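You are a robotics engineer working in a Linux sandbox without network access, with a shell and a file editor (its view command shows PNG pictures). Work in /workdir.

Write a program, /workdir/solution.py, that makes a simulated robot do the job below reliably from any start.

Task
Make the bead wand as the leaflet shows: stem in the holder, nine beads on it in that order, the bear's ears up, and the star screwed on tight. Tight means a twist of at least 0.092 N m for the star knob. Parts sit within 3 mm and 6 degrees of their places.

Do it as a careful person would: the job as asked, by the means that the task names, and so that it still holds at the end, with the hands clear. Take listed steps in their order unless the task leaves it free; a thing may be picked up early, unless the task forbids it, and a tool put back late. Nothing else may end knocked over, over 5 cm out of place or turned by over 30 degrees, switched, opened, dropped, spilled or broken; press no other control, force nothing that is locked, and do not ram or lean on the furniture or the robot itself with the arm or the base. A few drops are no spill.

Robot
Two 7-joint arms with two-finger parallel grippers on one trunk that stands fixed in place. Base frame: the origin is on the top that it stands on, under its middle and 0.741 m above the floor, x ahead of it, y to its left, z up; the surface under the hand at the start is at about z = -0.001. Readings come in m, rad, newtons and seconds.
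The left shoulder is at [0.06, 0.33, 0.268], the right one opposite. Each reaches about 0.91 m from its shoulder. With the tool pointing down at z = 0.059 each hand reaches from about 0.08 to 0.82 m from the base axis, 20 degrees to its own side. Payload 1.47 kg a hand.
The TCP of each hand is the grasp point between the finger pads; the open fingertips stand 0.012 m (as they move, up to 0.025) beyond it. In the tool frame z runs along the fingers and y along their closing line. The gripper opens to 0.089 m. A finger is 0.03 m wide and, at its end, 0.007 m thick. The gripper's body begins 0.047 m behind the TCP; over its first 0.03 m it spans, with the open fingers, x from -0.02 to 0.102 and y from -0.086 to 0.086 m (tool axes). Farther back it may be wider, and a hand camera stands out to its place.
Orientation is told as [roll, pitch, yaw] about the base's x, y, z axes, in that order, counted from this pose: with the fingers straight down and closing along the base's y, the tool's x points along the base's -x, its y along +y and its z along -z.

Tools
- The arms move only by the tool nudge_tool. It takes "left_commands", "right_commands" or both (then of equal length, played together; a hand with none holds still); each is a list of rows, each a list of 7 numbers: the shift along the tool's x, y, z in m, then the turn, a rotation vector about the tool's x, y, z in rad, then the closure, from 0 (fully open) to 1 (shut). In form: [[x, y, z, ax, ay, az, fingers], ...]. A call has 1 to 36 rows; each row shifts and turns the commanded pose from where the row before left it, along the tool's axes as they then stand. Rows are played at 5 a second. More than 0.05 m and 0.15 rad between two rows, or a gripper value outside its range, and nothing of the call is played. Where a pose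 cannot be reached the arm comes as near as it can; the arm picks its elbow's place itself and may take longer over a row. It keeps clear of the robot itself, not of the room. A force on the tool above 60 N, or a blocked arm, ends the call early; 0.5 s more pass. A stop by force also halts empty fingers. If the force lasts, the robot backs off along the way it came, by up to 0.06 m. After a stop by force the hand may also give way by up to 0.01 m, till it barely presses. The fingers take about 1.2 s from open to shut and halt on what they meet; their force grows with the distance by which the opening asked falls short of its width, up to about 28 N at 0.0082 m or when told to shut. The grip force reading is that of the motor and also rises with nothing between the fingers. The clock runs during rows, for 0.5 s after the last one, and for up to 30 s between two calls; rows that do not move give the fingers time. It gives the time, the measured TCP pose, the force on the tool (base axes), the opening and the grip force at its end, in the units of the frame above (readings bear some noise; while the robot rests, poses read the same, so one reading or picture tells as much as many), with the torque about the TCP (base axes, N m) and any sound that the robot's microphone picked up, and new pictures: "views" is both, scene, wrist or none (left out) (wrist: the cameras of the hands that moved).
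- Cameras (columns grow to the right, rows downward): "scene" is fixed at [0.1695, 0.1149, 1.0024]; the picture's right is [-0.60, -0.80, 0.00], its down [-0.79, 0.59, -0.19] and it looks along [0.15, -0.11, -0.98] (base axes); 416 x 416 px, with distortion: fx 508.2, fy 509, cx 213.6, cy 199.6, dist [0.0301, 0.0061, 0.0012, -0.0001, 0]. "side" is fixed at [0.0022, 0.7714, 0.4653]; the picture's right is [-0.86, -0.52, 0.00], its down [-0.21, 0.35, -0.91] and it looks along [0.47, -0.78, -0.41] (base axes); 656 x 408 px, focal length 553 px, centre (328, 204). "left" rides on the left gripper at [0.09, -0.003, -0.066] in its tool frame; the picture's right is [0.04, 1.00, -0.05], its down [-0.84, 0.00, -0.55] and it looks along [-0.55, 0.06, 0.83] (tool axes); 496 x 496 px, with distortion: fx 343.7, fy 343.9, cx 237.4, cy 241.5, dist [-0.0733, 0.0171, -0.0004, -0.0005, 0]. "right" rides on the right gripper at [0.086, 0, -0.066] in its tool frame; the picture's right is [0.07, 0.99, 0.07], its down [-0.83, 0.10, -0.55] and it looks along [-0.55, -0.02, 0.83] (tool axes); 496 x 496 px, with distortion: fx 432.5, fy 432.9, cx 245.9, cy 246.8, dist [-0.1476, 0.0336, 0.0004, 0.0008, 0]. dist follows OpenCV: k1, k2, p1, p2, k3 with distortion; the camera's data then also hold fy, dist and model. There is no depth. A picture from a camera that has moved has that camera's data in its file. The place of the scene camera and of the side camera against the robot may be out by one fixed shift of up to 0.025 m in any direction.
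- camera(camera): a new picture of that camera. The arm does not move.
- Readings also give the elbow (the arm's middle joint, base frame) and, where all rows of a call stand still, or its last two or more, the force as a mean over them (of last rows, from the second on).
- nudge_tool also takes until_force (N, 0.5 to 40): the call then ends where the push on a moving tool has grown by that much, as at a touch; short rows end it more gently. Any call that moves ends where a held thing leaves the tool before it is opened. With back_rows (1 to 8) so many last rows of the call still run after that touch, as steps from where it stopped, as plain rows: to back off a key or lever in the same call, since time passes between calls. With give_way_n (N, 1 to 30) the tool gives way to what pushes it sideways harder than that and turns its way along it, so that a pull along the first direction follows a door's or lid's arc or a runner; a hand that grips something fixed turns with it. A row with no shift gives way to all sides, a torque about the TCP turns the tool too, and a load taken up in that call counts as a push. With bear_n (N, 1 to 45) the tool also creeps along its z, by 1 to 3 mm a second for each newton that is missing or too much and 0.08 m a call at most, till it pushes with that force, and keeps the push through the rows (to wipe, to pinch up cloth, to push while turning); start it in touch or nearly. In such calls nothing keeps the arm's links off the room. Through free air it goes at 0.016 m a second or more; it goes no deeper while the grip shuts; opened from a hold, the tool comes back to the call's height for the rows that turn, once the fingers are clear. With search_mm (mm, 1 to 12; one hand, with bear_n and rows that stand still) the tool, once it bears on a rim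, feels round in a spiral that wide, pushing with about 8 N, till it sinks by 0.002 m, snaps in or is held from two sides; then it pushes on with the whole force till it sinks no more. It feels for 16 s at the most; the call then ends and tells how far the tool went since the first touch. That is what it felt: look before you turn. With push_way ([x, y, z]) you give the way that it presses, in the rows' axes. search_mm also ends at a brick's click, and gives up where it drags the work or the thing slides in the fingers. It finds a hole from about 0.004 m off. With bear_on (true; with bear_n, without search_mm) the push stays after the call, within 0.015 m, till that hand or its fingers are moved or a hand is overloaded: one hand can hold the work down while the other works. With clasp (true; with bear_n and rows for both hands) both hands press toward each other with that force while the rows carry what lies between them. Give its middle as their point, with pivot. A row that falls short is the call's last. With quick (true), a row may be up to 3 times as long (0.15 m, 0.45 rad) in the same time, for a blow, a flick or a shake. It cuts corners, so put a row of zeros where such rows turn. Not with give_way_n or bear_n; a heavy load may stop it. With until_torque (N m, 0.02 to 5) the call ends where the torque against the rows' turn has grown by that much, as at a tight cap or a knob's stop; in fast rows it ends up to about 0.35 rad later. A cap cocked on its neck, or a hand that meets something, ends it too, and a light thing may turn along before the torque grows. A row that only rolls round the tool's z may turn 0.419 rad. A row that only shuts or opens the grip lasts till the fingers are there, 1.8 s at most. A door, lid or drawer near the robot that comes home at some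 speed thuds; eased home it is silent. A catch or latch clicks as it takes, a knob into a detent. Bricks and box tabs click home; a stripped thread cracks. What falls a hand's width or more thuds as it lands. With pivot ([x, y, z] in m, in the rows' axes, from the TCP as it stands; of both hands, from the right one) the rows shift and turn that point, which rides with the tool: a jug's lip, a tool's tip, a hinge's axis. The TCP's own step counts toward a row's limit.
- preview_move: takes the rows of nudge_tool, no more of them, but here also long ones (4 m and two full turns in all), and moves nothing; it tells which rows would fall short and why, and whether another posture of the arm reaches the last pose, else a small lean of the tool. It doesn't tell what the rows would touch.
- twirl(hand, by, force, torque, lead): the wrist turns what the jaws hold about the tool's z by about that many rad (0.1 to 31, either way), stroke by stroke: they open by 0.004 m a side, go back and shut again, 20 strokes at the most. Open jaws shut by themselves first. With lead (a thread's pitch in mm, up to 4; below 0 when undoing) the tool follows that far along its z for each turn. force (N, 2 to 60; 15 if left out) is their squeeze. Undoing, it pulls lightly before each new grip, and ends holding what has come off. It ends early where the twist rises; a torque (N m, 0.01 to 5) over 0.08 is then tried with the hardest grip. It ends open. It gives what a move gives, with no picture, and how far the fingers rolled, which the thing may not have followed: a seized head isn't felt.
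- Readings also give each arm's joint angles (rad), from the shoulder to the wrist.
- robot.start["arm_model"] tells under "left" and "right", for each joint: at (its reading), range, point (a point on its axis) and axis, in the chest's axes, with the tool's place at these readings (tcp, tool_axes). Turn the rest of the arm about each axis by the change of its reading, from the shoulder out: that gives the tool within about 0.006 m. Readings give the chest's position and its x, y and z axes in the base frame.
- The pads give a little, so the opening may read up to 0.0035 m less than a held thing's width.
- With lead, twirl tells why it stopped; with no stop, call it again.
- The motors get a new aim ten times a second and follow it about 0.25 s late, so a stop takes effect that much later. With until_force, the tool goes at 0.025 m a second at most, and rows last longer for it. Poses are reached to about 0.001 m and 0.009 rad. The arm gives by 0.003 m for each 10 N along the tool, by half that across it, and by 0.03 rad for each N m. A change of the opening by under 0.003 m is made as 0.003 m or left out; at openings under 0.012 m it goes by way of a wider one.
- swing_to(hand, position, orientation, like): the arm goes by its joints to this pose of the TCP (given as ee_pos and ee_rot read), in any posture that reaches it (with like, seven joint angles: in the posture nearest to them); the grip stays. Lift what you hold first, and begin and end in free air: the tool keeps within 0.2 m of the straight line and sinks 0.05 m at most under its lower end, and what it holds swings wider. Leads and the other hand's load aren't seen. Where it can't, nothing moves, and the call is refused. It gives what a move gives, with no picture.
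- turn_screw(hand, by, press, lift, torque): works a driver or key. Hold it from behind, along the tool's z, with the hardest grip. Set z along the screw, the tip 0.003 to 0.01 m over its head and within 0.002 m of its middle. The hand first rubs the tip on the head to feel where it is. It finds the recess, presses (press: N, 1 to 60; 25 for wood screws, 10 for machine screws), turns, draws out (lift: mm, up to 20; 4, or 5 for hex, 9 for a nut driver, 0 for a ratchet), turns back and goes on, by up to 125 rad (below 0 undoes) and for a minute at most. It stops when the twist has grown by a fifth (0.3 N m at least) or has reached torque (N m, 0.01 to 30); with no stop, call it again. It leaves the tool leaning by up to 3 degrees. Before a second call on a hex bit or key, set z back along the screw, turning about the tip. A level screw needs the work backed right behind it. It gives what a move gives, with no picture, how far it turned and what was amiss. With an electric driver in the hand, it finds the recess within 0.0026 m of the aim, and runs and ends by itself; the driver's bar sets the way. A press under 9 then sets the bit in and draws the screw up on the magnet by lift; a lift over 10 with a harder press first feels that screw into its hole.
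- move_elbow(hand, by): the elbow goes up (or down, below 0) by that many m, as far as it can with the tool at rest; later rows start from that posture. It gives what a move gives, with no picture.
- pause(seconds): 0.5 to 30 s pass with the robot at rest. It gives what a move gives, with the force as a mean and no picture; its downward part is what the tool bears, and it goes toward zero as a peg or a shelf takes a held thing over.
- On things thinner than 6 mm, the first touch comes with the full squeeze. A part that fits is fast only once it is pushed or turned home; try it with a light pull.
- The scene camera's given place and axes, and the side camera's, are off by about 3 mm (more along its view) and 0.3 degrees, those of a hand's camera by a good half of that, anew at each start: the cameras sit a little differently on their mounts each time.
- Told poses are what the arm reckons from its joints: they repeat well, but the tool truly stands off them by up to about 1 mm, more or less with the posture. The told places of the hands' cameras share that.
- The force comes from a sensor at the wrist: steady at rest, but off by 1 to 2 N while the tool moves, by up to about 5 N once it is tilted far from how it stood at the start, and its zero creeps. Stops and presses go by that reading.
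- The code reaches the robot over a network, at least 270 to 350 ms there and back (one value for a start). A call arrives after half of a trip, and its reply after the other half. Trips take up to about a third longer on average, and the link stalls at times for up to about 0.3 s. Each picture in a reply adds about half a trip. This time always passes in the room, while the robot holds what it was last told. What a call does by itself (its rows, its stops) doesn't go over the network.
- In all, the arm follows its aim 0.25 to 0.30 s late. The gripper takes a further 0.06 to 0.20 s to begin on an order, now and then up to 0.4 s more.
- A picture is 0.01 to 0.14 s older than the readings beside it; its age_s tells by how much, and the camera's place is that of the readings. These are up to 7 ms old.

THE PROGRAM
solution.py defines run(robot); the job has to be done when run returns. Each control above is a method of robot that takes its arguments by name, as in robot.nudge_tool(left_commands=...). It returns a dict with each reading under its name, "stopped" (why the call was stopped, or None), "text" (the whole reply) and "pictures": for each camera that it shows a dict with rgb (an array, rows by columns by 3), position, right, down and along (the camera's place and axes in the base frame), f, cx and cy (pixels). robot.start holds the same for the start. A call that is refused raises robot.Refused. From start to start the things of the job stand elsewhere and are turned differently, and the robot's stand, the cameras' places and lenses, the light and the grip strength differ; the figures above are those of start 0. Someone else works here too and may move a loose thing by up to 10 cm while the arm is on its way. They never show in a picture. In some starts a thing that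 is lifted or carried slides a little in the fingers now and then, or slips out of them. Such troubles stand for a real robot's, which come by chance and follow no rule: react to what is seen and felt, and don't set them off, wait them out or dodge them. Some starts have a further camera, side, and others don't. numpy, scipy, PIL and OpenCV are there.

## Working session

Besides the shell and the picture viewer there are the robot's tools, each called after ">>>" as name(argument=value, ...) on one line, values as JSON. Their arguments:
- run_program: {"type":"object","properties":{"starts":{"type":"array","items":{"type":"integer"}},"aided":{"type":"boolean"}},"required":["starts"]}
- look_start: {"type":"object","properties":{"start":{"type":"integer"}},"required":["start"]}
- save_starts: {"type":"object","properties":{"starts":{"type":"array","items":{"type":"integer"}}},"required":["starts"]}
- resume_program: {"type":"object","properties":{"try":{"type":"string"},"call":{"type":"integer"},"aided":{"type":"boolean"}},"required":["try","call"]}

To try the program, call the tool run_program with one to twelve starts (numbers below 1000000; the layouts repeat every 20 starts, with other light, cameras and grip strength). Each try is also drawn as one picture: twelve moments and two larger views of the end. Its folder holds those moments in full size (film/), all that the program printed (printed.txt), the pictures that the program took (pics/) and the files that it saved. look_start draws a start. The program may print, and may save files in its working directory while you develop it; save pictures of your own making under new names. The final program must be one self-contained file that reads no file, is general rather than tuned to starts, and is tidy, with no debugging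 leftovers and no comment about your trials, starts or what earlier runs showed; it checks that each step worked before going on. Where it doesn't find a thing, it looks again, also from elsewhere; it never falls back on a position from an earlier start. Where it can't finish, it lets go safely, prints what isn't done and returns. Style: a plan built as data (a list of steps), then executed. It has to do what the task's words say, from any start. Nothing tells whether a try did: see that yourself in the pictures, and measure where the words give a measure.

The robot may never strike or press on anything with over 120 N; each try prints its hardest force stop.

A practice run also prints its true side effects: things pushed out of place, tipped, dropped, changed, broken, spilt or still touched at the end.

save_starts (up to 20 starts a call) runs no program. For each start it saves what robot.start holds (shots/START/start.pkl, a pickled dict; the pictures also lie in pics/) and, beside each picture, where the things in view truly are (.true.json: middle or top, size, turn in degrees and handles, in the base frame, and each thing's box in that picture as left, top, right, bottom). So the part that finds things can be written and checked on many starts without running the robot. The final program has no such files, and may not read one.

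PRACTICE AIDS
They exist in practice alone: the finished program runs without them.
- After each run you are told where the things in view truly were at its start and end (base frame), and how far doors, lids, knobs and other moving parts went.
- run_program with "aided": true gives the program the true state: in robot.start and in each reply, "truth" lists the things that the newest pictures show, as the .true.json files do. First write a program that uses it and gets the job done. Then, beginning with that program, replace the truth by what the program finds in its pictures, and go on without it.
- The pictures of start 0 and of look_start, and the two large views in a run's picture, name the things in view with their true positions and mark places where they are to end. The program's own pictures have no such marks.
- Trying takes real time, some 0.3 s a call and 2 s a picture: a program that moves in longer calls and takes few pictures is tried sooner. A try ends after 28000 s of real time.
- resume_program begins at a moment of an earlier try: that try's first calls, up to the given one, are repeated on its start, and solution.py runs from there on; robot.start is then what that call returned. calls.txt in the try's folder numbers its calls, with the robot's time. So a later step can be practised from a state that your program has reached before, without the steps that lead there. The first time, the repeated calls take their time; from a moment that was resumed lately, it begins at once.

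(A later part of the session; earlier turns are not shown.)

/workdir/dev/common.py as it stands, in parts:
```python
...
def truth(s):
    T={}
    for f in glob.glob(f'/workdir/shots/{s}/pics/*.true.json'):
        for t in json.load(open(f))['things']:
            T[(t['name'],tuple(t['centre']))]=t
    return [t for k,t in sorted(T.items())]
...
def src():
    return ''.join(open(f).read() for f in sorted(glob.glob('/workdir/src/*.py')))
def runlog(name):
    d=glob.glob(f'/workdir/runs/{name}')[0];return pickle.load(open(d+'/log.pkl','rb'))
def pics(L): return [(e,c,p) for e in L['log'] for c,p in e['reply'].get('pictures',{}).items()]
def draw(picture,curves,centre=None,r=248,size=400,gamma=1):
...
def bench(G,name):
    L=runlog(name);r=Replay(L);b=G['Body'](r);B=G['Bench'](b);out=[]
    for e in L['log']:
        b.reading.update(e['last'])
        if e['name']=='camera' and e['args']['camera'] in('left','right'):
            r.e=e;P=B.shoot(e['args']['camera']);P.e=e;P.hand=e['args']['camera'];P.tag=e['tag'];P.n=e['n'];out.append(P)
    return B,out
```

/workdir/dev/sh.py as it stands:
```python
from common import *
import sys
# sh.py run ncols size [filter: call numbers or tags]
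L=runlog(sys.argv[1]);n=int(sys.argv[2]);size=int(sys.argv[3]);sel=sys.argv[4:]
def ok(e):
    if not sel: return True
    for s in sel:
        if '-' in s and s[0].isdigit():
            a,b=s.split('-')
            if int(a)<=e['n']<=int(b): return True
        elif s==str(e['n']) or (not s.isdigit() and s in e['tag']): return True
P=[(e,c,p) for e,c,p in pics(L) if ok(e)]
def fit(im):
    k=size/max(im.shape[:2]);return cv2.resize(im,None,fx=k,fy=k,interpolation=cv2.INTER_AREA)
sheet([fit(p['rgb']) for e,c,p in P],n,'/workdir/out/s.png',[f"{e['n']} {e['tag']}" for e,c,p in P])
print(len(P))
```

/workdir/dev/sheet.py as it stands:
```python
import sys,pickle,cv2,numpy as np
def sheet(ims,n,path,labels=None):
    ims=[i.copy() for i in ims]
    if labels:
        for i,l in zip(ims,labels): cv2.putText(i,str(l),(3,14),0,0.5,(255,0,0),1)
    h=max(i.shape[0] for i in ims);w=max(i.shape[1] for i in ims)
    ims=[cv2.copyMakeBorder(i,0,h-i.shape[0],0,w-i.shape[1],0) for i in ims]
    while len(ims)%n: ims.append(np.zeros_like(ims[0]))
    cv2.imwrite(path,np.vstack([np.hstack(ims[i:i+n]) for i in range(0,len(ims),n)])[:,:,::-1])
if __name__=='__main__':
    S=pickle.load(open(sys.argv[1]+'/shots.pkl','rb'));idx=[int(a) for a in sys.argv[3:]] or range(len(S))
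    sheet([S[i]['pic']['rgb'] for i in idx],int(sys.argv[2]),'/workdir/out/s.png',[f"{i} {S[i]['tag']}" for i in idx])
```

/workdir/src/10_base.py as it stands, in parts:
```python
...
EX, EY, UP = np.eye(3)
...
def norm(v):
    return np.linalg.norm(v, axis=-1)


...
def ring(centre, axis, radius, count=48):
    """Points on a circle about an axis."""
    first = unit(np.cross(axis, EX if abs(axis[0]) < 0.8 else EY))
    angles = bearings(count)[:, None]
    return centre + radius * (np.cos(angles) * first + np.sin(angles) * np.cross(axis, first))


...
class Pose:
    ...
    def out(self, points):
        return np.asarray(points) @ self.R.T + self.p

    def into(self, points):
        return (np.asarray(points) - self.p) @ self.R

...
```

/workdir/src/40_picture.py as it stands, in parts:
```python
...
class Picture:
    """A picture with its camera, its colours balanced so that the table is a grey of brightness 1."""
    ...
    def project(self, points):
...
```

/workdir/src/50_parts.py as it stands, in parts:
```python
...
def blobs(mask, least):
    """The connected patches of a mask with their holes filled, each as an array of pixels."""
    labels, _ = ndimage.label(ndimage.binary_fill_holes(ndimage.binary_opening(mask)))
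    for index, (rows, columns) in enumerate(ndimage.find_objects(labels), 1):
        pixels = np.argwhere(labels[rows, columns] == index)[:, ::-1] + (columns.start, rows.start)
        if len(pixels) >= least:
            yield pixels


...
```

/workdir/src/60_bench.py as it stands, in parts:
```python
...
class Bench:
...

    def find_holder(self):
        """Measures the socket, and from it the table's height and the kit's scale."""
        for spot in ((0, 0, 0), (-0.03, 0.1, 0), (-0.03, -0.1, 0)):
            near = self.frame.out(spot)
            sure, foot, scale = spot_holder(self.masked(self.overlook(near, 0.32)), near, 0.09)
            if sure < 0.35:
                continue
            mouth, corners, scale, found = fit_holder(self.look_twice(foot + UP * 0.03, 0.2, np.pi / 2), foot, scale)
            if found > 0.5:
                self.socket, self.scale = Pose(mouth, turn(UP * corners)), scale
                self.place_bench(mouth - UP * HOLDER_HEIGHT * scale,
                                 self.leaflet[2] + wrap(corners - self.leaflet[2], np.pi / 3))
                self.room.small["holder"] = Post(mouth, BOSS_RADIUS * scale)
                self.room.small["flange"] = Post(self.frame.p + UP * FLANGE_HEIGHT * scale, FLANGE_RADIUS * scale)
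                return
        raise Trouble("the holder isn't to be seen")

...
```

>>> run_program(starts=[1,2,5,6,7,8,9,10], aided=true)

```text
start 1: the program ran to its end; ended at 892 s after 438 calls; force stops 0; side effects: none; picture: runs/016_start1/film.png
truly, at the start (base frame, m): wand stem middle [0.39, -0.011, 0.007], turned 3.0 degrees; white ring bead middle [0.423, -0.224, -0.005], turned 52.0 degrees; purple round bead middle [0.116, -0.567, -0.002], turned 116.0 degrees; yellow cube bead middle [0.273, -0.233, -0.002], turned -10.0 degrees; pink round bead middle [0.265, -0.27, -0.002], turned 116.0 degrees; bear head bead middle [0.387, -0.159, 0.0], turned -53.0 degrees; green round bead middle [0.377, -0.479, -0.002], turned 47.0 degrees; blue cube bead middle [0.283, -0.041, -0.002], turned -65.0 degrees; pink round bead middle [0.288, 0.066, -0.002], turned -116.0 degrees; white ring bead middle [0.188, -0.181, -0.005], turned -174.0 degrees; star knob middle [0.26, -0.47, -0.004], turned 21.0 degrees; wand leaflet middle [0.575, -0.176, 0.129], turned -88.0 degrees; red cube bead middle [0.301, 0.004, -0.002], turned -109.0 degrees; orange round bead middle [0.249, -0.397, -0.002], turned -158.0 degrees; white lidded tub middle [0.615, 0.238, 0.022], turned -82.0 degrees; yellow lidded tub middle [0.637, -0.633, 0.022], turned -52.0 degrees
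truly, at the end (base frame, m): wand stem middle [0.311, -0.186, 0.1], turned -93.0 degrees; white ring bead middle [0.311, -0.186, 0.07], turned 90.0 degrees; purple round bead middle [0.311, -0.187, 0.082], turned -134.0 degrees; yellow cube bead middle [0.311, -0.186, 0.097], turned 18.0 degrees; pink round bead middle [0.311, -0.186, 0.112], turned 114.0 degrees; bear head bead middle [0.312, -0.186, 0.129], turned -73.0 degrees; green round bead middle [0.311, -0.187, 0.147], turned 75.0 degrees; blue cube bead middle [0.311, -0.187, 0.161], turned -140.0 degrees; pink round bead middle [0.311, -0.187, 0.176], turned 173.0 degrees; white ring bead middle [0.311, -0.187, 0.189], turned 175.0 degrees; star knob middle [0.311, -0.186, 0.215], turned 137.0 degrees; orange round bead middle [0.249, -0.397, -0.002], turned -158.0 degrees
thread bead 4: the pink part is no longer where it was
The star is tightened with 0.149 N m.
The bead wand is finished.

start 2: the program ran to its end; ended at 848 s after 446 calls; force stops 0; side effects: none; picture: runs/016_start2/film.png
truly, at the start (base frame, m): wand stem middle [0.351, 0.206, 0.011], turned 17.0 degrees; white ring bead middle [0.102, 0.243, -0.002], turned -10.0 degrees; purple round bead middle [0.381, -0.093, 0.001], turned 127.0 degrees; yellow cube bead middle [0.299, 0.134, 0.001], turned -156.0 degrees; pink round bead middle [0.402, 0.011, 0.001], turned -20.0 degrees; bear head bead middle [0.416, -0.105, 0.003], turned 44.0 degrees; green round bead middle [0.347, -0.041, 0.001], turned 121.0 degrees; blue cube bead middle [0.173, 0.198, 0.001], turned -3.0 degrees; pink round bead middle [0.246, 0.089, 0.001], turned 119.0 degrees; white ring bead middle [0.297, -0.296, -0.002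], turned 103.0 degrees; star knob middle [0.533, -0.225, -0.001], turned 105.0 degrees; wand leaflet middle [0.567, 0.083, 0.126], turned -76.0 degrees; red cube bead middle [0.26, 0.201, 0.001], turned -77.0 degrees; orange round bead middle [0.297, -0.2, 0.001], turned -137.0 degrees
truly, at the end (base frame, m): wand stem middle [0.312, 0.018, 0.104], turned -76.0 degrees; white ring bead middle [0.312, 0.018, 0.073], turned 22.0 degrees; purple round bead middle [0.311, 0.018, 0.086], turned 127.0 degrees; yellow cube bead middle [0.312, 0.018, 0.1], turned 157.0 degrees; pink round bead middle [0.311, 0.019, 0.115], turned 1.0 degrees; bear head bead middle [0.312, 0.018, 0.133], turned 79.0 degrees; green round bead middle [0.312, 0.018, 0.15], turned 127.0 degrees; blue cube bead middle [0.311, 0.018, 0.165], turned -2.0 degrees; pink round bead middle [0.311, 0.018, 0.18], turned 120.0 degrees; white ring bead middle [0.312, 0.018, 0.193], turned 56.0 degrees; star knob middle [0.312, 0.018, 0.219], turned -107.0 degrees; red cube bead middle [0.26, 0.201, 0.001], turned -77.0 degrees; orange round bead middle [0.297, -0.2, 0.001], turned -137.0 degrees
thread bead 3: the fingers didn't close on the yellow part
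   !! refused swing_to it found no way there; nothing moved
The star is tightened with 0.143 N m.
The bead wand is finished.

start 5: the program ran to its end; ended at 978 s after 508 calls; force stops 0; side effects: none; picture: runs/016_start5/film.png
truly, at the start (base frame, m): wand stem middle [0.396, 0.19, 0.01], turned 1.0 degrees; white ring bead middle [0.237, -0.076, -0.002], turned -81.0 degrees; purple round bead middle [0.246, 0.065, 0.0], turned -63.0 degrees; yellow cube bead middle [0.055, -0.132, 0.0], turned 102.0 degrees; pink round bead middle [0.432, 0.079, 0.0], turned 150.0 degrees; bear head bead middle [0.44, 0.178, 0.003], turned -77.0 degrees; green round bead middle [0.278, 0.193, 0.0], turned -89.0 degrees; blue cube bead middle [0.157, -0.012, 0.0], turned -118.0 degrees; pink round bead middle [0.398, -0.284, 0.0], turned 35.0 degrees; white ring bead middle [0.215, -0.356, -0.002], turned -81.0 degrees; star knob middle [0.357, -0.17, -0.001], turned -153.0 degrees; wand leaflet middle [0.55, 0.025, 0.116], turned -94.0 degrees; red cube bead middle [0.311, 0.224, 0.0], turned -135.0 degrees; orange round bead middle [0.216, -0.171, 0.0], turned -139.0 degrees; white lidded tub middle [0.643, 0.414, 0.022], turned -92.0 degrees; pink lidded tub middle [0.642, 0.509, 0.022], turned -92.0 degrees
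truly, at the end (base frame, m): wand stem middle [0.3, 0.025, 0.105], turned -95.0 degrees; white ring bead middle [0.3, 0.025, 0.074], turned -74.0 degrees; purple round bead middle [0.299, 0.025, 0.086], turned -56.0 degrees; yellow cube bead middle [0.299, 0.024, 0.101], turned 111.0 degrees; pink round bead middle [0.3, 0.024, 0.182], turned -39.0 degrees; bear head bead middle [0.3, 0.025, 0.134], turned 141.0 degrees; green round bead middle [0.3, 0.024, 0.152], turned -95.0 degrees; blue cube bead middle [0.299, 0.025, 0.167], turned -140.0 degrees; pink round bead middle [0.3, 0.025, 0.117], turned 87.0 degrees; white ring bead middle [0.3, 0.025, 0.195], turned -131.0 degrees; star knob middle [0.3, 0.025, 0.222], turned 161.0 degrees; red cube bead middle [0.311, 0.224, 0.0], turned -135.0 degrees; orange round bead middle [0.216, -0.171, 0.0], turned -139.0 degrees
   !! refused swing_to it found no way there; nothing moved
   !! refused swing_to it found no way there; nothing moved
   !! refused swing_to it found no way there; nothing moved
   !! refused swing_to it found no way there; nothing moved
   !! refused swing_to it found no way there; nothing moved
start the star on its thread: the star isn't on the rod
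The star is tightened with 0.140 N m.
The bead wand is finished.

start 6: the program ran to its end; ended at 910 s after 456 calls; force stops 0; side effects: none; picture: runs/016_start6/film.png
truly, at the start (base frame, m): wand stem middle [0.452, 0.09, 0.009], turned -8.0 degrees; white ring bead middle [0.497, 0.199, -0.003], turned -148.0 degrees; purple round bead middle [0.304, -0.129, -0.001], turned 71.0 degrees; yellow cube bead middle [0.263, -0.017, -0.001], turned 167.0 degrees; pink round bead middle [0.428, -0.217, -0.001], turned 67.0 degrees; bear head bead middle [0.457, -0.079, 0.002], turned 52.0 degrees; green round bead middle [0.292, 0.198, -0.001], turned 15.0 degrees; blue cube bead middle [0.176, -0.308, -0.001], turned 105.0 degrees; pink round bead middle [0.282, 0.046, -0.001], turned -12.0 degrees; white ring bead middle [0.369, 0.003, -0.003], turned -92.0 degrees; star knob middle [0.377, -0.139, -0.002], turned 87.0 degrees; wand leaflet middle [0.604, -0.124, 0.126], turned -98.0 degrees; red cube bead middle [0.36, 0.143, -0.001], turned -102.0 degrees; orange round bead middle [0.229, -0.254, -0.001], turned -79.0 degrees; white lidded tub middle [0.71, 0.292, 0.021], turned -87.0 degrees
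truly, at the end (base frame, m): wand stem middle [0.344, -0.068, 0.104], turned -103.0 degrees; white ring bead middle [0.343, -0.068, 0.194], turned 177.0 degrees; purple round bead middle [0.344, -0.068, 0.086], turned 89.0 degrees; yellow cube bead middle [0.344, -0.068, 0.101], turned 172.0 degrees; pink round bead middle [0.344, -0.068, 0.181], turned 106.0 degrees; bear head bead middle [0.345, -0.068, 0.134], turned 87.0 degrees; green round bead middle [0.344, -0.068, 0.151], turned 20.0 degrees; blue cube bead middle [0.344, -0.068, 0.166], turned 101.0 degrees; pink round bead middle [0.345, -0.068, 0.116], turned 3.0 degrees; white ring bead middle [0.344, -0.067, 0.073], turned -118.0 degrees; star knob middle [0.344, -0.068, 0.221], turned -54.0 degrees; orange round bead middle [0.229, -0.254, -0.001], turned -79.0 degrees
The star is tightened with 0.141 N m.
The bead wand is finished.

start 7: the program ran to its end; ended at 838 s after 426 calls; force stops 0; side effects: none; picture: runs/016_start7/film.png
truly, at the start (base frame, m): wand stem middle [0.407, 0.165, 0.017], turned 59.0 degrees; white ring bead middle [0.247, 0.226, 0.003], turned -120.0 degrees; purple round bead middle [0.463, 0.089, 0.006], turned -170.0 degrees; yellow cube bead middle [0.401, -0.073, 0.006], turned -138.0 degrees; pink round bead middle [0.465, -0.104, 0.006], turned -141.0 degrees; bear head bead middle [0.336, -0.292, 0.009], turned 160.0 degrees; green round bead middle [0.342, -0.142, 0.006], turned -178.0 degrees; blue cube bead middle [0.396, -0.009, 0.006], turned 124.0 degrees; pink round bead middle [0.276, -0.077, 0.006], turned -78.0 degrees; white ring bead middle [0.302, 0.07, 0.003], turned -152.0 degrees; star knob middle [0.339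, -0.232, 0.005], turned 69.0 degrees; wand leaflet middle [0.602, 0.016, 0.124], turned -84.0 degrees; red cube bead middle [0.311, 0.174, 0.006], turned -49.0 degrees; orange round bead middle [0.282, -0.226, 0.006], turned -47.0 degrees; white lidded tub middle [0.616, 0.429, 0.029], turned -76.0 degrees
truly, at the end (base frame, m): wand stem middle [0.34, -0.012, 0.12], turned -81.0 degrees; white ring bead middle [0.341, -0.012, 0.219], turned -75.0 degrees; purple round bead middle [0.341, -0.012, 0.1], turned -157.0 degrees; yellow cube bead middle [0.341, -0.012, 0.116], turned -132.0 degrees; pink round bead middle [0.341, -0.012, 0.205], turned -123.0 degrees; bear head bead middle [0.341, -0.012, 0.152], turned 162.0 degrees; green round bead middle [0.341, -0.013, 0.172], turned -171.0 degrees; blue cube bead middle [0.341, -0.012, 0.188], turned 135.0 degrees; white ring bead middle [0.341, -0.013, 0.086], turned 179.0 degrees; star knob middle [0.34, -0.012, 0.248], turned -36.0 degrees; orange round bead middle [0.282, -0.226, 0.006], turned -47.0 degrees; red cube bead middle [0.311, 0.174, 0.006], turned -49.0 degrees
The star is tightened with 0.140 N m.
The bead wand is finished.

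start 8: the program ran to its end; ended at 363 s after 171 calls; force stops 0; side effects: none; picture: runs/016_start8/film.png
truly, at the start (base frame, m): wand stem middle [0.296, 0.195, 0.014], turned 5.0 degrees; white ring bead middle [0.078, -0.096, 0.001], turned 72.0 degrees; purple round bead middle [0.331, -0.239, 0.003], turned 14.0 degrees; yellow cube bead middle [0.213, 0.129, 0.003], turned -112.0 degrees; pink round bead middle [0.101, -0.005, 0.003], turned 120.0 degrees; bear head bead middle [0.355, 0.307, 0.006], turned -60.0 degrees; green round bead middle [0.152, 0.063, 0.003], turned -91.0 degrees; blue cube bead middle [0.219, 0.175, 0.003], turned 85.0 degrees; pink round bead middle [0.048, 0.107, 0.003], turned -56.0 degrees; white ring bead middle [0.313, -0.042, 0.001], turned 0.0 degrees; star knob middle [0.24, -0.055, 0.002], turned 50.0 degrees; wand leaflet middle [0.482, -0.001, 0.127], turned -84.0 degrees; orange round bead middle [0.174, -0.182, 0.003], turned -55.0 degrees; red cube bead middle [0.194, 0.23, 0.003], turned -71.0 degrees; white lidded tub middle [0.501, 0.452, 0.023], turned -67.0 degrees; yellow lidded tub middle [0.572, -0.402, 0.023], turned -132.0 degrees
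truly, at the end (base frame, m): wand stem middle [0.226, 0.019, 0.118], turned 95.0 degrees; white ring bead middle [0.078, -0.096, 0.001], turned 72.0 degrees; purple round bead middle [0.226, 0.019, 0.098], turned 29.0 degrees; yellow cube bead middle [0.227, 0.019, 0.115], turned -112.0 degrees; pink round bead middle [0.101, -0.005, 0.003], turned 120.0 degrees; bear head bead middle [0.355, 0.307, 0.006], turned -60.0 degrees; green round bead middle [0.152, 0.063, 0.003], turned -91.0 degrees; blue cube bead middle [0.219, 0.175, 0.003], turned 85.0 degrees; pink round bead middle [0.048, 0.107, 0.003], turned -56.0 degrees; white ring bead middle [0.227, 0.019, 0.084], turned 25.0 degrees; star knob middle [0.24, -0.055, 0.002], turned 50.0 degrees; red cube bead middle [0.194, 0.23, 0.003], turned -71.0 degrees; orange round bead middle [0.174, -0.182, 0.003], turned -55.0 degrees
thread bead 4: no free way to the pink part
thread bead 4: no free way to the pink part
thread bead 4: no free way to the pink part
thread bead 4: no free way to the pink part
thread bead 4: no free way to the pink part
thread bead 4: no free way to the pink part
Not done: thread bead 4; thread bead 5; thread bead 6; thread bead 7; thread bead 8; thread bead 9; start the star on its thread; screw the star tight; take the hands away

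start 9: the program ran to its end; ended at 961 s after 486 calls; force stops 0; side effects: none; picture: runs/016_start9/film.png
truly, at the start (base frame, m): wand stem middle [0.356, 0.246, 0.009], turned 6.0 degrees; white ring bead middle [0.314, -0.276, -0.004], turned -100.0 degrees; purple round bead middle [0.216, -0.178, -0.001], turned 82.0 degrees; yellow cube bead middle [0.418, 0.068, -0.001], turned -130.0 degrees; pink round bead middle [0.409, 0.389, -0.001], turned -156.0 degrees; bear head bead middle [0.166, -0.002, 0.001], turned 96.0 degrees; green round bead middle [0.322, -0.156, -0.001], turned -97.0 degrees; blue cube bead middle [0.403, 0.186, -0.001], turned -88.0 degrees; pink round bead middle [0.207, 0.036, -0.001], turned -88.0 degrees; white ring bead middle [0.169, 0.097, -0.004], turned -168.0 degrees; star knob middle [0.214, -0.026, -0.003], turned -123.0 degrees; wand leaflet middle [0.546, 0.136, 0.132], turned -90.0 degrees; red cube bead middle [0.247, 0.276, -0.001], turned -31.0 degrees; orange round bead middle [0.2, -0.122, -0.001], turned -63.0 degrees; white lidded tub middle [0.58, 0.484, 0.02], turned -100.0 degrees; pink lidded tub middle [0.576, 0.583, 0.02], turned -119.0 degrees
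truly, at the end (base frame, m): wand stem middle [0.273, 0.074, 0.104], turned 90.0 degrees; white ring bead middle [0.273, 0.074, 0.195], turned 146.0 degrees; purple round bead middle [0.272, 0.074, 0.085], turned 60.0 degrees; yellow cube bead middle [0.273, 0.075, 0.101], turned -114.0 degrees; pink round bead middle [0.273, 0.074, 0.182], turned 147.0 degrees; bear head bead middle [0.273, 0.074, 0.134], turned 122.0 degrees; green round bead middle [0.273, 0.073, 0.151], turned -131.0 degrees; blue cube bead middle [0.273, 0.074, 0.167], turned -26.0 degrees; pink round bead middle [0.273, 0.074, 0.116], turned -64.0 degrees; white ring bead middle [0.273, 0.074, 0.073], turned -180.0 degrees; star knob middle [0.273, 0.074, 0.221], turned -96.0 degrees; red cube bead middle [0.247, 0.276, -0.001], turned -31.0 degrees; wand leaflet middle [0.546, 0.136, 0.132], turned -90.0 degrees
   !! refused swing_to it found no way there; nothing moved
   !! refused swing_to it found no way there; nothing moved
The star is tightened with 0.140 N m.
The bead wand is finished.

start 10: the program ran to its end; ended at 773 s after 413 calls; force stops 0; side effects: none; picture: runs/016_start10/film.png
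truly, at the start (base frame, m): wand stem middle [0.435, 0.193, 0.017], turned 148.0 degrees; white ring bead middle [0.35, -0.092, 0.004], turned -1.0 degrees; purple round bead middle [0.366, -0.165, 0.007], turned 6.0 degrees; yellow cube bead middle [0.28, 0.228, 0.007], turned 170.0 degrees; pink round bead middle [0.273, -0.263, 0.007], turned 119.0 degrees; bear head bead middle [0.466, 0.143, 0.009], turned -46.0 degrees; green round bead middle [0.237, -0.072, 0.007], turned -93.0 degrees; blue cube bead middle [0.439, 0.011, 0.007], turned -62.0 degrees; pink round bead middle [0.337, 0.169, 0.007], turned -65.0 degrees; white ring bead middle [0.337, -0.318, 0.004], turned 139.0 degrees; star knob middle [0.404, -0.014, 0.005], turned 24.0 degrees; orange round bead middle [0.262, -0.171, 0.007], turned -62.0 degrees; wand leaflet middle [0.603, 0.013, 0.124], turned -94.0 degrees; red cube bead middle [0.344, 0.219, 0.007], turned -74.0 degrees
truly, at the end (base frame, m): wand stem middle [0.34, 0.03, 0.12], turned -96.0 degrees; white ring bead middle [0.34, 0.03, 0.086], turned -2.0 degrees; purple round bead middle [0.34, 0.03, 0.1], turned 4.0 degrees; yellow cube bead middle [0.34, 0.03, 0.116], turned 65.0 degrees; pink round bead middle [0.339, 0.03, 0.204], turned 72.0 degrees; bear head bead middle [0.34, 0.03, 0.152], turned -29.0 degrees; green round bead middle [0.339, 0.03, 0.171], turned -48.0 degrees; blue cube bead middle [0.339, 0.03, 0.187], turned -95.0 degrees; pink round bead middle [0.34, 0.03, 0.132], turned -114.0 degrees; white ring bead middle [0.339, 0.03, 0.217], turned -109.0 degrees; star knob middle [0.34, 0.03, 0.246], turned 135.0 degrees; red cube bead middle [0.344, 0.219, 0.007], turned -74.0 degrees; orange round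 bead middle [0.262, -0.171, 0.007], turned -62.0 degrees
   !! refused swing_to it found no way there; nothing moved
The star is tightened with 0.143 N m.
The bead wand is finished.
```

```bash
cd /workdir/dev && cat > dg.py <<'E'
import sys,glob,re,numpy as np
for d in sorted(glob.glob('/workdir/runs/'+sys.argv[1]),key=lambda d:(d.split('_start')[0],int(d.split('start')[1]))):
    print('==',d.split('/')[-1])
    for l in open(d+'/notes.txt'):
        l=l.strip().replace('np.float64','');show=False
        if 'measure_held' in l:
            m=re.search(r'found (\S+) open \S+ err (\[.*\]) tilt (\d+) true (\d+)',l)
            if m:
                e=np.array(eval(m[2]))+(0,0,4*(' star ' in l));show=float(m[1])<.65 or np.abs(e).max()>1.9 or abs(int(m[3])-int(m[4]))>2
        elif 'stopped' in l: show=not re.search(r'\((take|turn_over|put the stem in the holder)\).*force on the tool changed|torque grew',l)
        elif 'measure_tip' in l: show=np.abs(eval(re.search(r'tip (\[.*?\])',l)[1])[:2]).max()>1.6
        elif 'examine' in l: show='None' in l
        elif ' take ' in l and 'STEP' not in l: show=float(re.search(r'cost (\S+)',l)[1])%20>4.5
        elif 'STEP' in l or 'bead_sits' in l or 'stem_stands' in l: show='False' in l
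        elif '    (' in l or 'TROUBLE' in l: show=True
        if show: print(' ',l.replace('the force on the tool changed by as much as was asked','force')[:170])
E
python dg.py '016*'
```

```text
== 016_start1
  [41]    (insert_stem) nudge_tool stopped in row 9 (right hand): force
  [113] take yellow right cost 4.8 at [273.2, -231.8, -1.9] axis [0. 0. 1.] hold [-11.1, 0.0, 19.3] w 0.0148 table -0.0094
  [136] bead_sits False
  [140] examine ('pink', None)
  [159] measure_held pink hold [-11.9, 0.0, 20.0] lean 45.7 found 0.94 open 0.0181 err [0.3, -0.7, 0.5] tilt 0 true 4
  [327]    (bring_to_rod) nudge_tool stopped in row 12 (right hand): force
== 016_start2
  [44]    (insert_stem) nudge_tool stopped in row 11 (left hand): force
  [45]    (insert_stem) nudge_tool stopped in row 8 (left hand): force
  [46]    (insert_stem) nudge_tool the left tool went since the first touch: [-0.0001, -0.0007, 0.0001]
  [67]    (take) nudge_tool right hand out of reach, approached as far as the arm can: row 2 (row 2: the arm would meet the robot's body; short by 0.006 m and 0.0 rad)
  [123] bead_sits False
  [126] examine ('yellow', None)
  [268] measure_held pink hold [-10.1, -0.1, 21.3] lean 46.0 found 0.51 open 0.0185 err [1.1, 0.7, 1.3] tilt 0 true 0
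  [349] measure_held star hold [-1.1, -0.2, 19.1] lean -0.1 found 0.98 open 0.0104 err [-0.6, 0.3, -1.7] tilt 0 true 0
  [354] measure_held star hold [-1.3, -0.3, 19.3] lean -0.1 found 0.98 open 0.0104 err [-1.2, 0.1, -1.6] tilt 0 true 0
  [356]    (bring_to_rod) nudge_tool stopped in row 13 (right hand): force
== 016_start5
  [43]    (insert_stem) nudge_tool stopped in row 11 (left hand): force
  [320] measure_held star hold [8.1, 0.2, 14.8] lean 0.1 found 0.86 open 0.0105 err [9.3, 0.2, -15.2] tilt 0 true 0
  [322]    (bring_to_rod) nudge_tool stopped in row 9 (right hand): force
  [327] measure_held star hold [-4.1, -0.4, 31.3] lean 0.1 found 0.96 open 0.0105 err [-2.5, -0.1, 1.8] tilt 0 true 0
  [329]    (bring_to_rod) nudge_tool stopped in row 12 (right hand): force
  [332]    (start the star on its thread) nudge_tool heard: thud
  [383] measure_held star hold [-0.9, -0.1, 19.1] lean 0.0 found 0.98 open 0.0105 err [0.9, -0.1, -2.0] tilt 0 true 0
  [388] measure_held star hold [-1.7, -0.1, 19.9] lean 0.0 found 0.91 open 0.0105 err [0.3, 0.3, -1.8] tilt 0 true 0
  [390]    (bring_to_rod) nudge_tool stopped in row 13 (right hand): force
== 016_start6
  [148] measure_held pink hold [-10.5, 0.5, 22.0] lean 45.8 found 0.57 open 0.0185 err [0.9, 1.1, 2.0] tilt 0 true 0
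  [196] measure_held green hold [-10.6, 0.6, 23.9] lean 46.0 found 0.58 open 0.0185 err [0.5, 0.6, 3.3] tilt 0 true 0
  [337]    (bring_to_rod) nudge_tool stopped in row 13 (left hand): force
== 016_start7
  [150] measure_held pink hold [-10.7, -0.2, 20.1] lean 45.8 found 0.48 open 0.0201 err [1.4, -0.2, 0.8] tilt 0 true 0
  [199] measure_held green hold [-9.3, 0.1, 21.3] lean 45.7 found 0.72 open 0.0195 err [0.7, -0.2, 2.1] tilt 0 true 0
  [243] measure_held pink hold [-10.0, 2.3, 21.5] lean 45.7 found 0.53 open 0.0205 err [0.9, 0.8, 2.1] tilt 0 true 0
  [248] measure_held pink hold [-10.3, 2.4, 22.3] lean 45.7 found 0.64 open 0.0205 err [0.1, 2.0, 2.9] tilt 0 true 0
  [250]    (bring_to_rod) nudge_tool stopped in row 10 (right hand): force
  [255] measure_held pink hold [-10.6, 2.4, 22.6] lean 45.7 found 0.60 open 0.0205 err [-0.8, 1.8, 2.9] tilt 0 true 0
  [257]    (bring_to_rod) nudge_tool stopped in row 11 (right hand): force
  [262] measure_held pink hold [-10.6, 2.5, 22.7] lean 45.7 found 0.57 open 0.0205 err [-0.4, 2.0, 2.4] tilt 0 true 0
  [288] measure_held white hold [-12.6, -0.2, 23.1] lean 45.9 found 0.86 open 0.0188 err [-0.3, -0.1, 2.1] tilt 0 true 0
  [332]    (bring_to_rod) nudge_tool stopped in row 13 (right hand): force
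== 016_start8
  [40] measure_held_stem stem hold [-33.8, -0.1, 40.3] lean 65.2 found 0.84 open 0.0156 err [0.1, 0.0, 2.2] tilt 91 true 90
  [43] measure_held_stem stem hold [-33.5, -0.1, 41.5] lean 64.5 found 0.93 open 0.0156 err [-2.6, -1.4, 1.6] tilt 0 true 0
  [45]    (insert_stem) nudge_tool stopped in row 12 (right hand): force
  [46]    (insert_stem) nudge_tool stopped in row 4 (right hand): force
  [47]    (insert_stem) nudge_tool the right tool went since the first touch: [-0.0024, 0.0022, 0.0002]
  [69] measure_held white hold [-10.6, -0.1, 22.8] lean 45.7 found 0.94 open 0.0184 err [-0.3, -0.8, 2.3] tilt 0 true 0
  [74] measure_held white hold [-11.3, -0.1, 23.4] lean 45.7 found 0.93 open 0.0184 err [-0.5, -1.2, 2.9] tilt 0 true 0
  [100] measure_held purple hold [-9.5, -0.1, 21.2] lean 45.9 found 0.61 open 0.0204 err [-0.1, -0.5, 2.2] tilt 0 true 0
  [140] bead_sits False
  [146] bead_sits False
  [152] bead_sits False
  [158] bead_sits False
  [164] bead_sits False
  [170] bead_sits False
  [170] STEP thread bead 4 False 359.1
== 016_start9
  [73] measure_held white hold [-11.8, 0.1, 22.8] lean 45.9 found 0.80 open 0.018 err [0.6, -0.5, 2.5] tilt 0 true 0
  [156] measure_held pink hold [-9.4, -0.1, 22.8] lean 45.8 found 0.54 open 0.0175 err [2.6, 0.1, 3.4] tilt 0 true 0
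  [158]    (bring_to_rod) nudge_tool stopped in row 10 (right hand): force
  [163] measure_held pink hold [-10.3, -0.9, 23.2] lean 45.8 found 0.67 open 0.0175 err [1.4, -0.8, 3.8] tilt 0 true 0
  [187] measure_held brown hold [-6.6, -0.0, 19.4] lean 45.9 found 0.64 open 0.0253 err [3.7, -0.6, 1.1] tilt 0 true 0
  [189]    (bring_to_rod) nudge_tool stopped in row 9 (left hand): force
  [218] measure_held green hold [-9.7, 0.0, 22.5] lean 45.8 found 0.51 open 0.0185 err [1.7, -0.0, 2.9] tilt 0 true 0
  [220]    (bring_to_rod) nudge_tool stopped in row 10 (left hand): force
  [225] measure_held green hold [-9.7, 0.0, 22.5] lean 45.8 found 0.49 open 0.0185 err [1.3, 0.5, 3.1] tilt 0 true 0
  [243] take blue left cost 4.7 at [404.0, 186.5, -0.5] axis [0. 0. 1.] hold [-9.8, 0.0, 20.3] w 0.0152 table -0.0081
  [274] measure_held pink hold [-10.6, -0.1, 20.5] lean 46.0 found 0.45 open 0.0185 err [2.2, -0.1, 1.4] tilt 0 true 1
  [301] measure_held white hold [-12.0, 0.0, 22.9] lean 45.9 found 0.82 open 0.0175 err [2.2, -0.2, 0.8] tilt 0 true 0
  [367]    (bring_to_rod) nudge_tool stopped in row 12 (right hand): force
== 016_start10
  [94] measure_held purple hold [-10.0, -0.4, 21.1] lean 45.8 found 0.61 open 0.02 err [0.7, 0.1, 0.5] tilt 0 true 0
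  [216] take blue left cost 7.9 at [438.3, 11.4, 7.3] axis [0. 0. 1.] hold [-0.5, -0.0, 20.8] w 0.0164 table -0.0008
  [246] measure_held pink hold [-9.2, -0.0, 22.9] lean 45.7 found 0.57 open 0.02 err [1.3, 0.5, 2.3] tilt 0 true 0
  [248]    (bring_to_rod) nudge_tool stopped in row 10 (left hand): force
  [253] measure_held pink hold [-9.7, 0.1, 23.3] lean 45.7 found 0.61 open 0.02 err [0.5, 0.7, 3.2] tilt 0 true 0
  [278] measure_held white hold [-11.6, 0.0, 21.0] lean 45.9 found 0.92 open 0.0188 err [2.0, 0.6, -0.2] tilt 0 true 0
  [315] measure_held star hold [-1.5, 0.0, 20.9] lean 0.2 found 0.98 open 0.0112 err [-1.1, 0.0, -1.9] tilt 0 true 0
  [320] measure_held star hold [-2.8, 0.2, 22.4] lean 0.2 found 0.95 open 0.0112 err [-1.2, -0.2, 0.4] tilt 0 true 0
```

View /workdir/runs/016_start8/film.png

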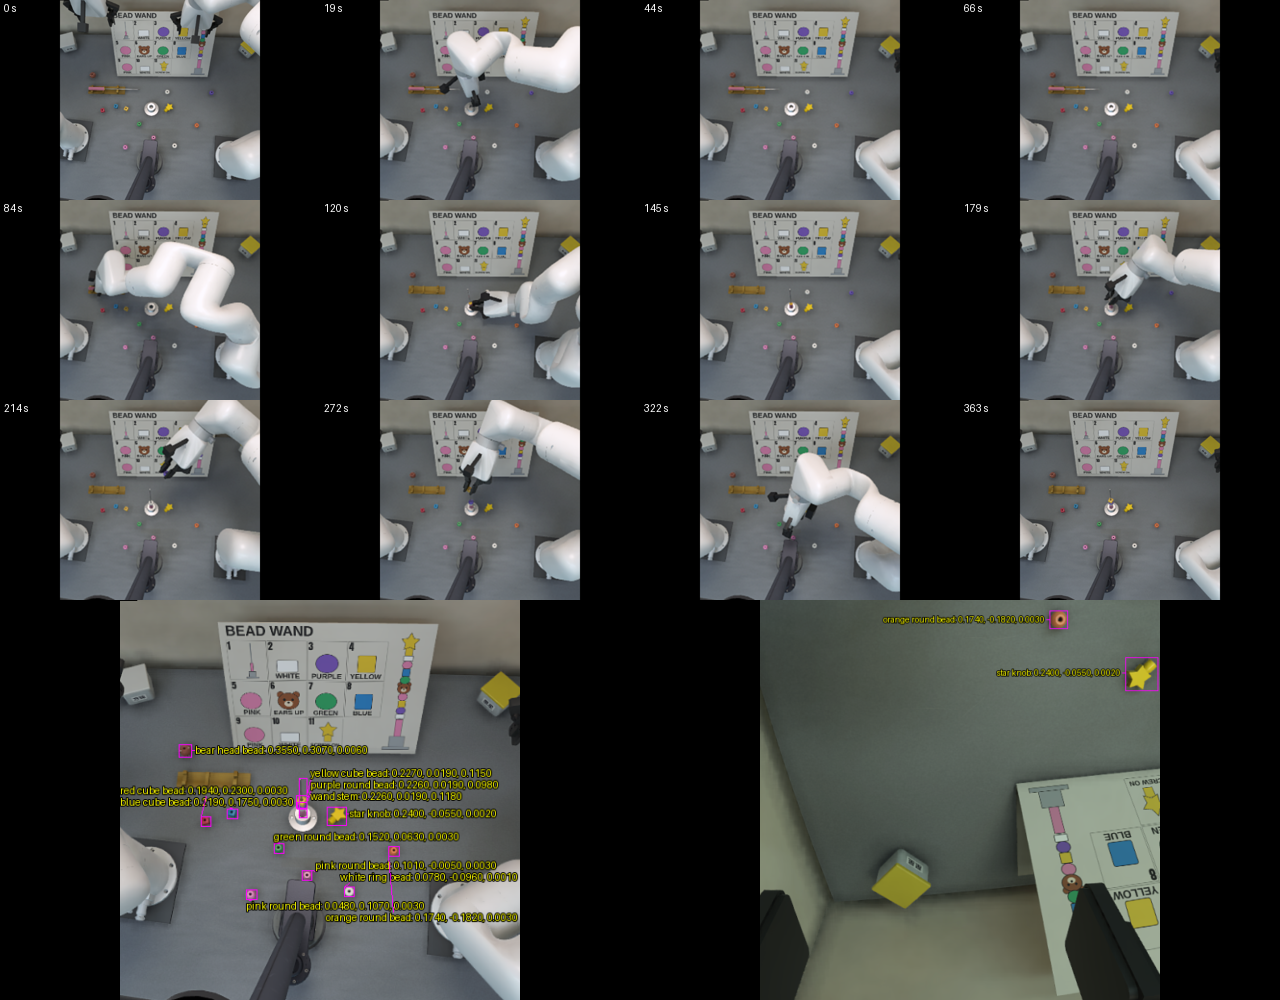

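```bash
cd /workdir/dev && cat > hb.py <<'E'
# collect held-part pictures with truth
from common import *
import sys,re
exec(src())
items=[]
for d in sorted(sum([glob.glob('/workdir/runs/'+g) for g in sys.argv[1:]],[])):
    name=d.split('/')[-1];B,Ps=bench(globals(),name);Ps={P.n:P for P in Ps};scale=None
    for l in open(d+'/notes.txt'):
        n=int(l[1:l.index(']')])
        if 'find_holder' in l: scale=float(re.search(r'scale (\S+)',l)[1])
        m=re.search(r' take (\S+) (\S+) cost.*axis \[(.*?)\] hold (\[.*?\])',l)
        if m: kind=m[1];h0=np.array(eval(m[4]))/1e3;take=n;k=0
        m=re.search(r' measure_held \S+ hold (\[.*?\]) lean (\S+)',l)
        if m:
            P=Ps[n];T=min(P.e['reply']['truth'],key=lambda t:norm(t['centre']-P.tool.out(h0)))
            items.append(dict(run=name,n=n,take=take,k=k,kind=kind,h0=h0,lean=np.radians(float(m[2])),fit=np.array(eval(m[1]))/1e3,scale=scale,true=P.tool.into(np.array(T['centre'])+UP*(.0037*scale if kind=='star' else .0004)),tilt=T['tilt'],
               data=P.e['reply']['pictures'][P.hand],shift=B.shifts[P.hand][1],grey=np.median(B.greys[P.hand],0),hidden=P.hidden,tool=(P.tool.p,P.tool.R),opening=P.e['last'][P.hand+'_opening']));k+=1
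pickle.dump(items,open('/tmp/held.pkl','wb'));print(len(items))
for a,b in zip(items,items[1:]):
    if b['k'] and (norm(a['true']-b['true'])>.0016 or b['tilt']!=a['tilt']): print(b['run'],b['n'],b['kind'],(b['true']-a['true'])*1e3,a['tilt'],b['tilt'])
for a in items:
    if not a['k'] and (norm(a['true']-a['h0'])>.0022 or a['tilt']): print('first',a['run'],a['n'],a['kind'],(a['true']-a['h0'])*1e3,a['tilt'])
E
python hb.py '011*' '014*' '016*'; python sf.py 016_start9 fit_held 8 165; cp ../out/s.png ../out/s1.png;  python sf.py 016_start5 fit_held 8 165 240-400; python - <<'E'
import cv2,numpy as np
a=cv2.imread('/workdir/out/s1.png');b=cv2.imread('/workdir/out/s.png');cv2.imwrite('/workdir/out/s.png',np.vstack([a,b]))
E
```

```text
200
014_start0 267 white [-0.3134  0.8058 -1.3532] 0 0
014_start4 208 brown [-0.789   0.0475 -1.0843] 0 6
016_start1 159 pink [-1.1788 -0.2275 -0.6808] 0 4
016_start10 278 white [-0.354  -1.807  -0.8005] 0 0
016_start5 320 star [-0.3737  0.0743  7.484 ] 0 0
016_start9 274 pink [-0.3198 -0.2217 -1.2215] 0 1
016_start9 301 white [-1.8817 -0.0821 -0.6571] 0 0
first 014_start4 351 star [-2.2067  0.0753  0.7707] 0
first 016_start5 141 pink [-1.252  -0.0979 -1.5448] 2
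first 016_start6 62 white [-2.1261  0.9166 -0.924 ] 0
first 016_start6 88 purple [-2.7519  0.576  -1.485 ] 0
first 016_start6 330 star [-2.0142  0.2065  0.9052] 0
25
9
```

View /workdir/out/s.png

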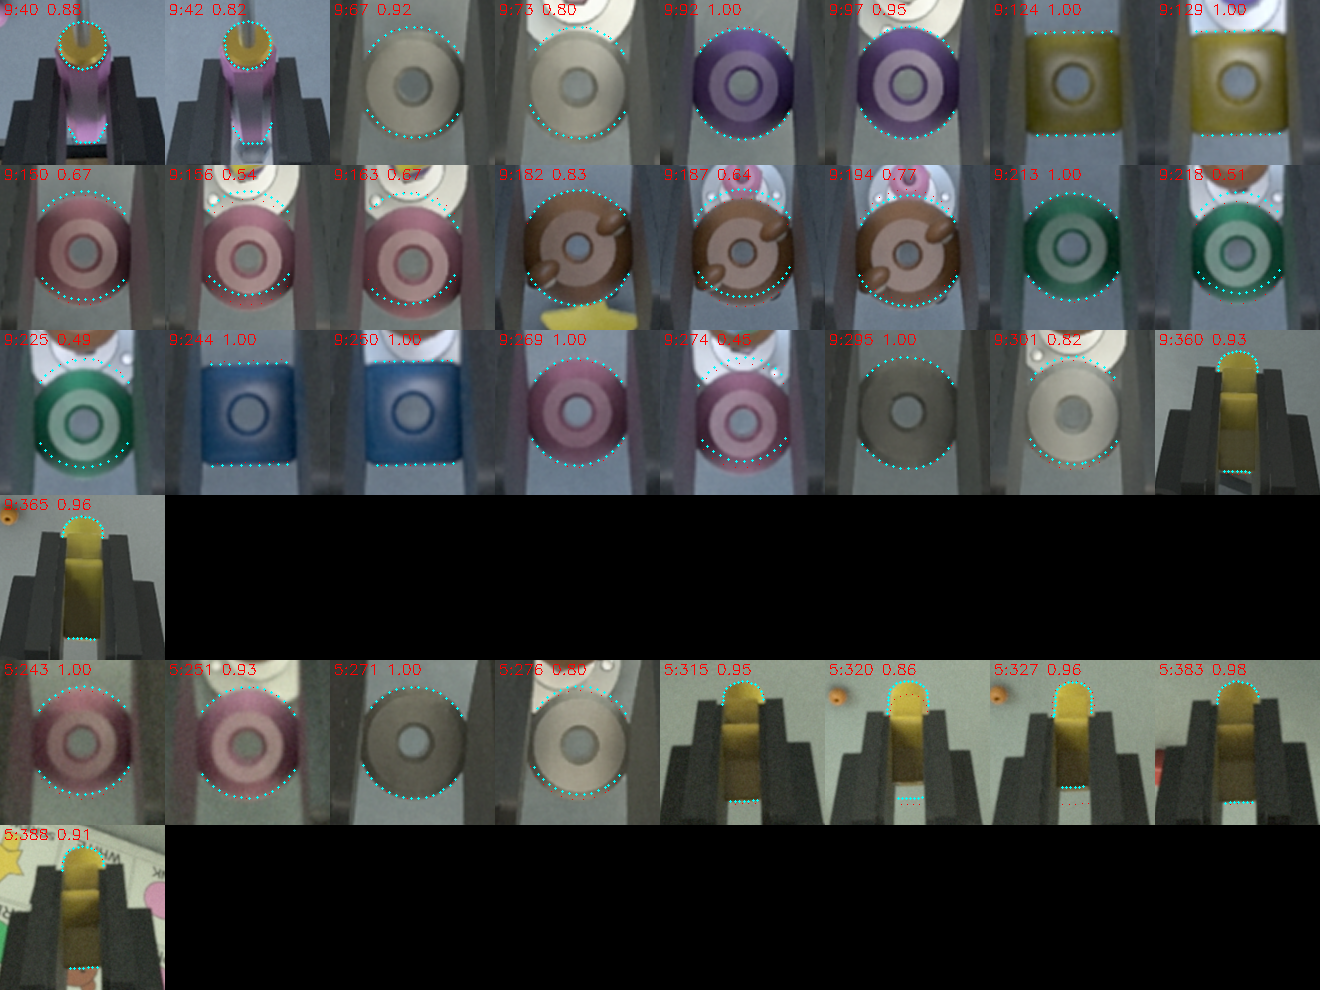

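```bash
cd /workdir/dev && python - <<'E'
from common import *
for s in range(40):
    T=[t for t in truth(s) if 'bead' in t['name'] or 'star' in t['name']]
    near=[(t['name'].split()[0],t['centre'][:2]) for t in T if np.hypot(*t['centre'][:2])<.17 or np.hypot(t['centre'][0]-.06,abs(t['centre'][1])-.33)<.125]
    if near: print(s,near)
E
python sh.py 016_start8 3 440 15-26 136-150
```

```text
2 [('white', [0.102, 0.243])]
5 [('blue', [0.157, -0.012]), ('yellow', [0.055, -0.132])]
6 [('blue', [0.176, -0.308])]
8 [('green', [0.152, 0.063]), ('pink', [0.048, 0.107]), ('pink', [0.101, -0.005]), ('white', [0.078, -0.096])]
9 [('bear', [0.166, -0.002])]
11 [('white', [0.114, -0.123])]
14 [('yellow', [0.164, 0.042])]
18 [('orange', [0.142, -0.307]), ('yellow', [0.161, -0.388])]
22 [('white', [0.102, 0.243])]
25 [('blue', [0.157, -0.012]), ('yellow', [0.055, -0.132])]
26 [('blue', [0.176, -0.308])]
28 [('green', [0.152, 0.063]), ('pink', [0.048, 0.107]), ('pink', [0.101, -0.005]), ('white', [0.078, -0.096])]
29 [('bear', [0.166, -0.002])]
31 [('white', [0.114, -0.123])]
34 [('yellow', [0.164, 0.042])]
38 [('orange', [0.142, -0.307]), ('yellow', [0.161, -0.388])]
9
```

View /workdir/out/s.png

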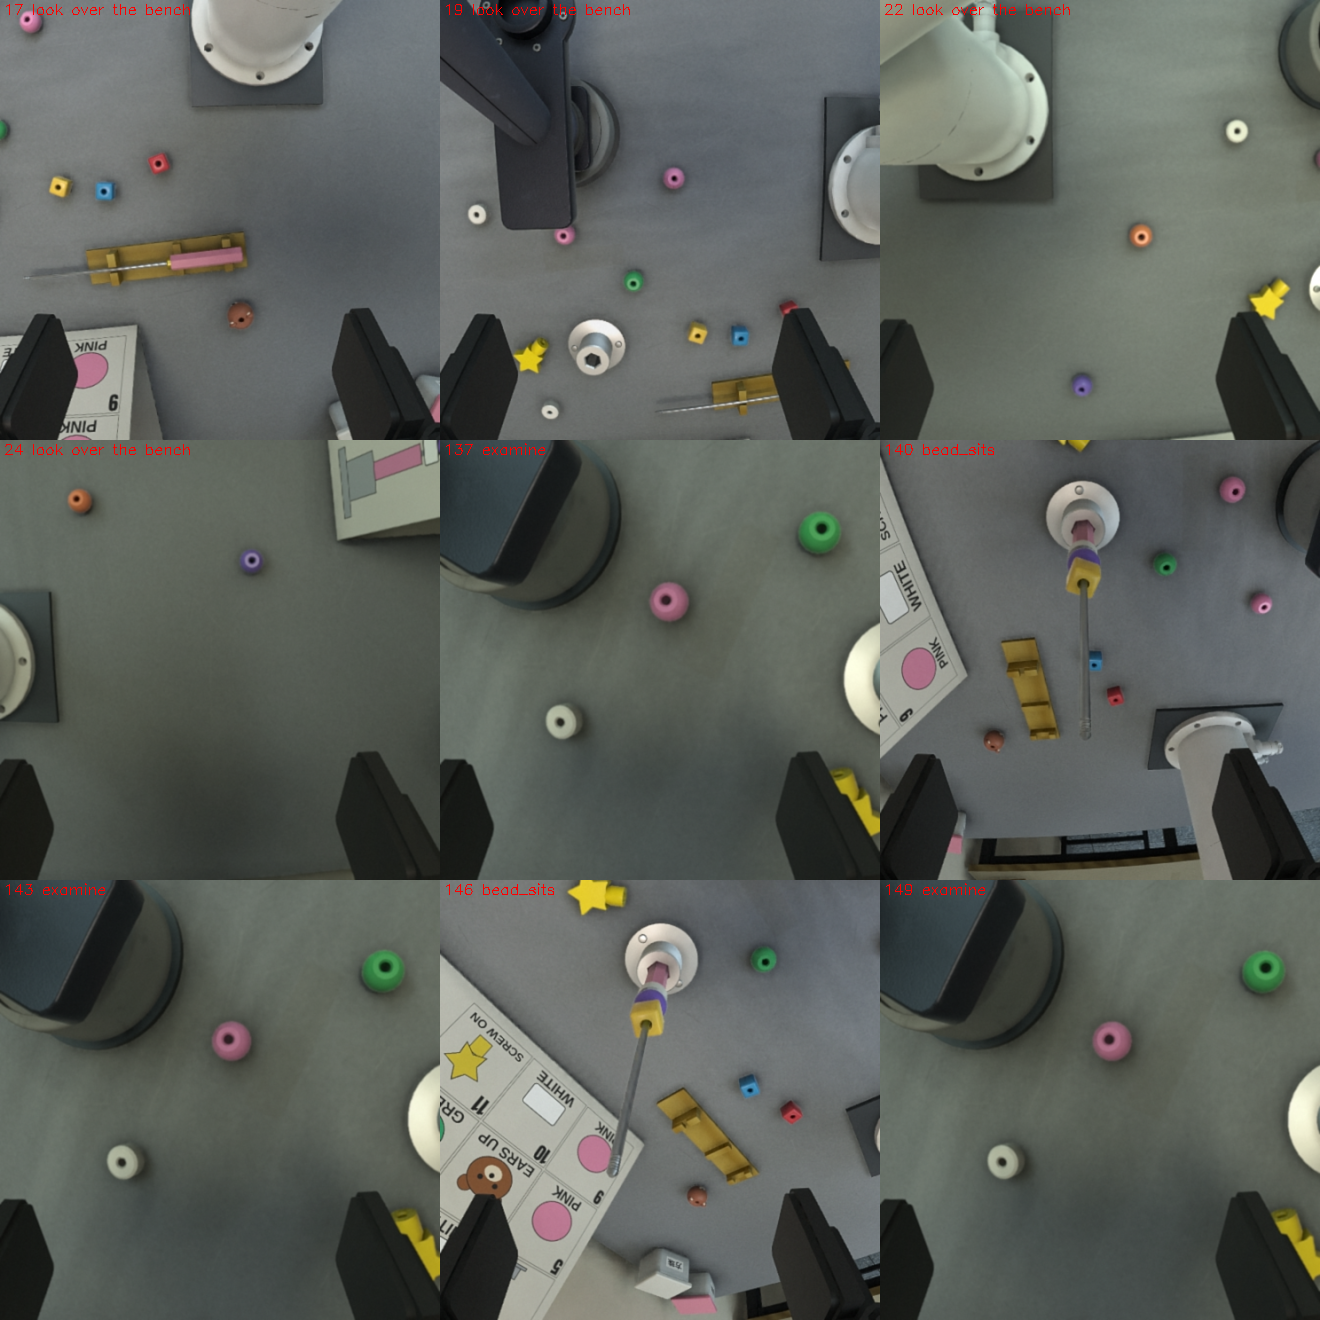

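```bash
cd /workdir/dev && python - <<'E'
from common import *
exec(src())
B,Ps=bench(globals(),'016_start8');Ps={P.n:P for P in Ps}
def edges(lo,hi):
    c=np.array(list(itertools.product(*zip(lo,hi))));return [np.linspace(a,b,60) for a,b in itertools.combinations(c,2) if (a!=b).sum()==1]
E=edges((-.11,-.029,.088),(.085,.029,.106))+[ring(UP*0,UP,.055,90),ring(UP*.045,UP,.05,90)]
L=runlog('016_start8');S=Picture(L['start']['pictures']['scene'])
ims=[draw(P,[P.project(e) for e in E],P.project(np.array([.04,0,.07])),r,440,.5) for P,r in((Ps[19],130),(Ps[137],150),(S,70))]
sheet(ims,3,'/workdir/out/s.png')
E
```

```text
(no output)
```

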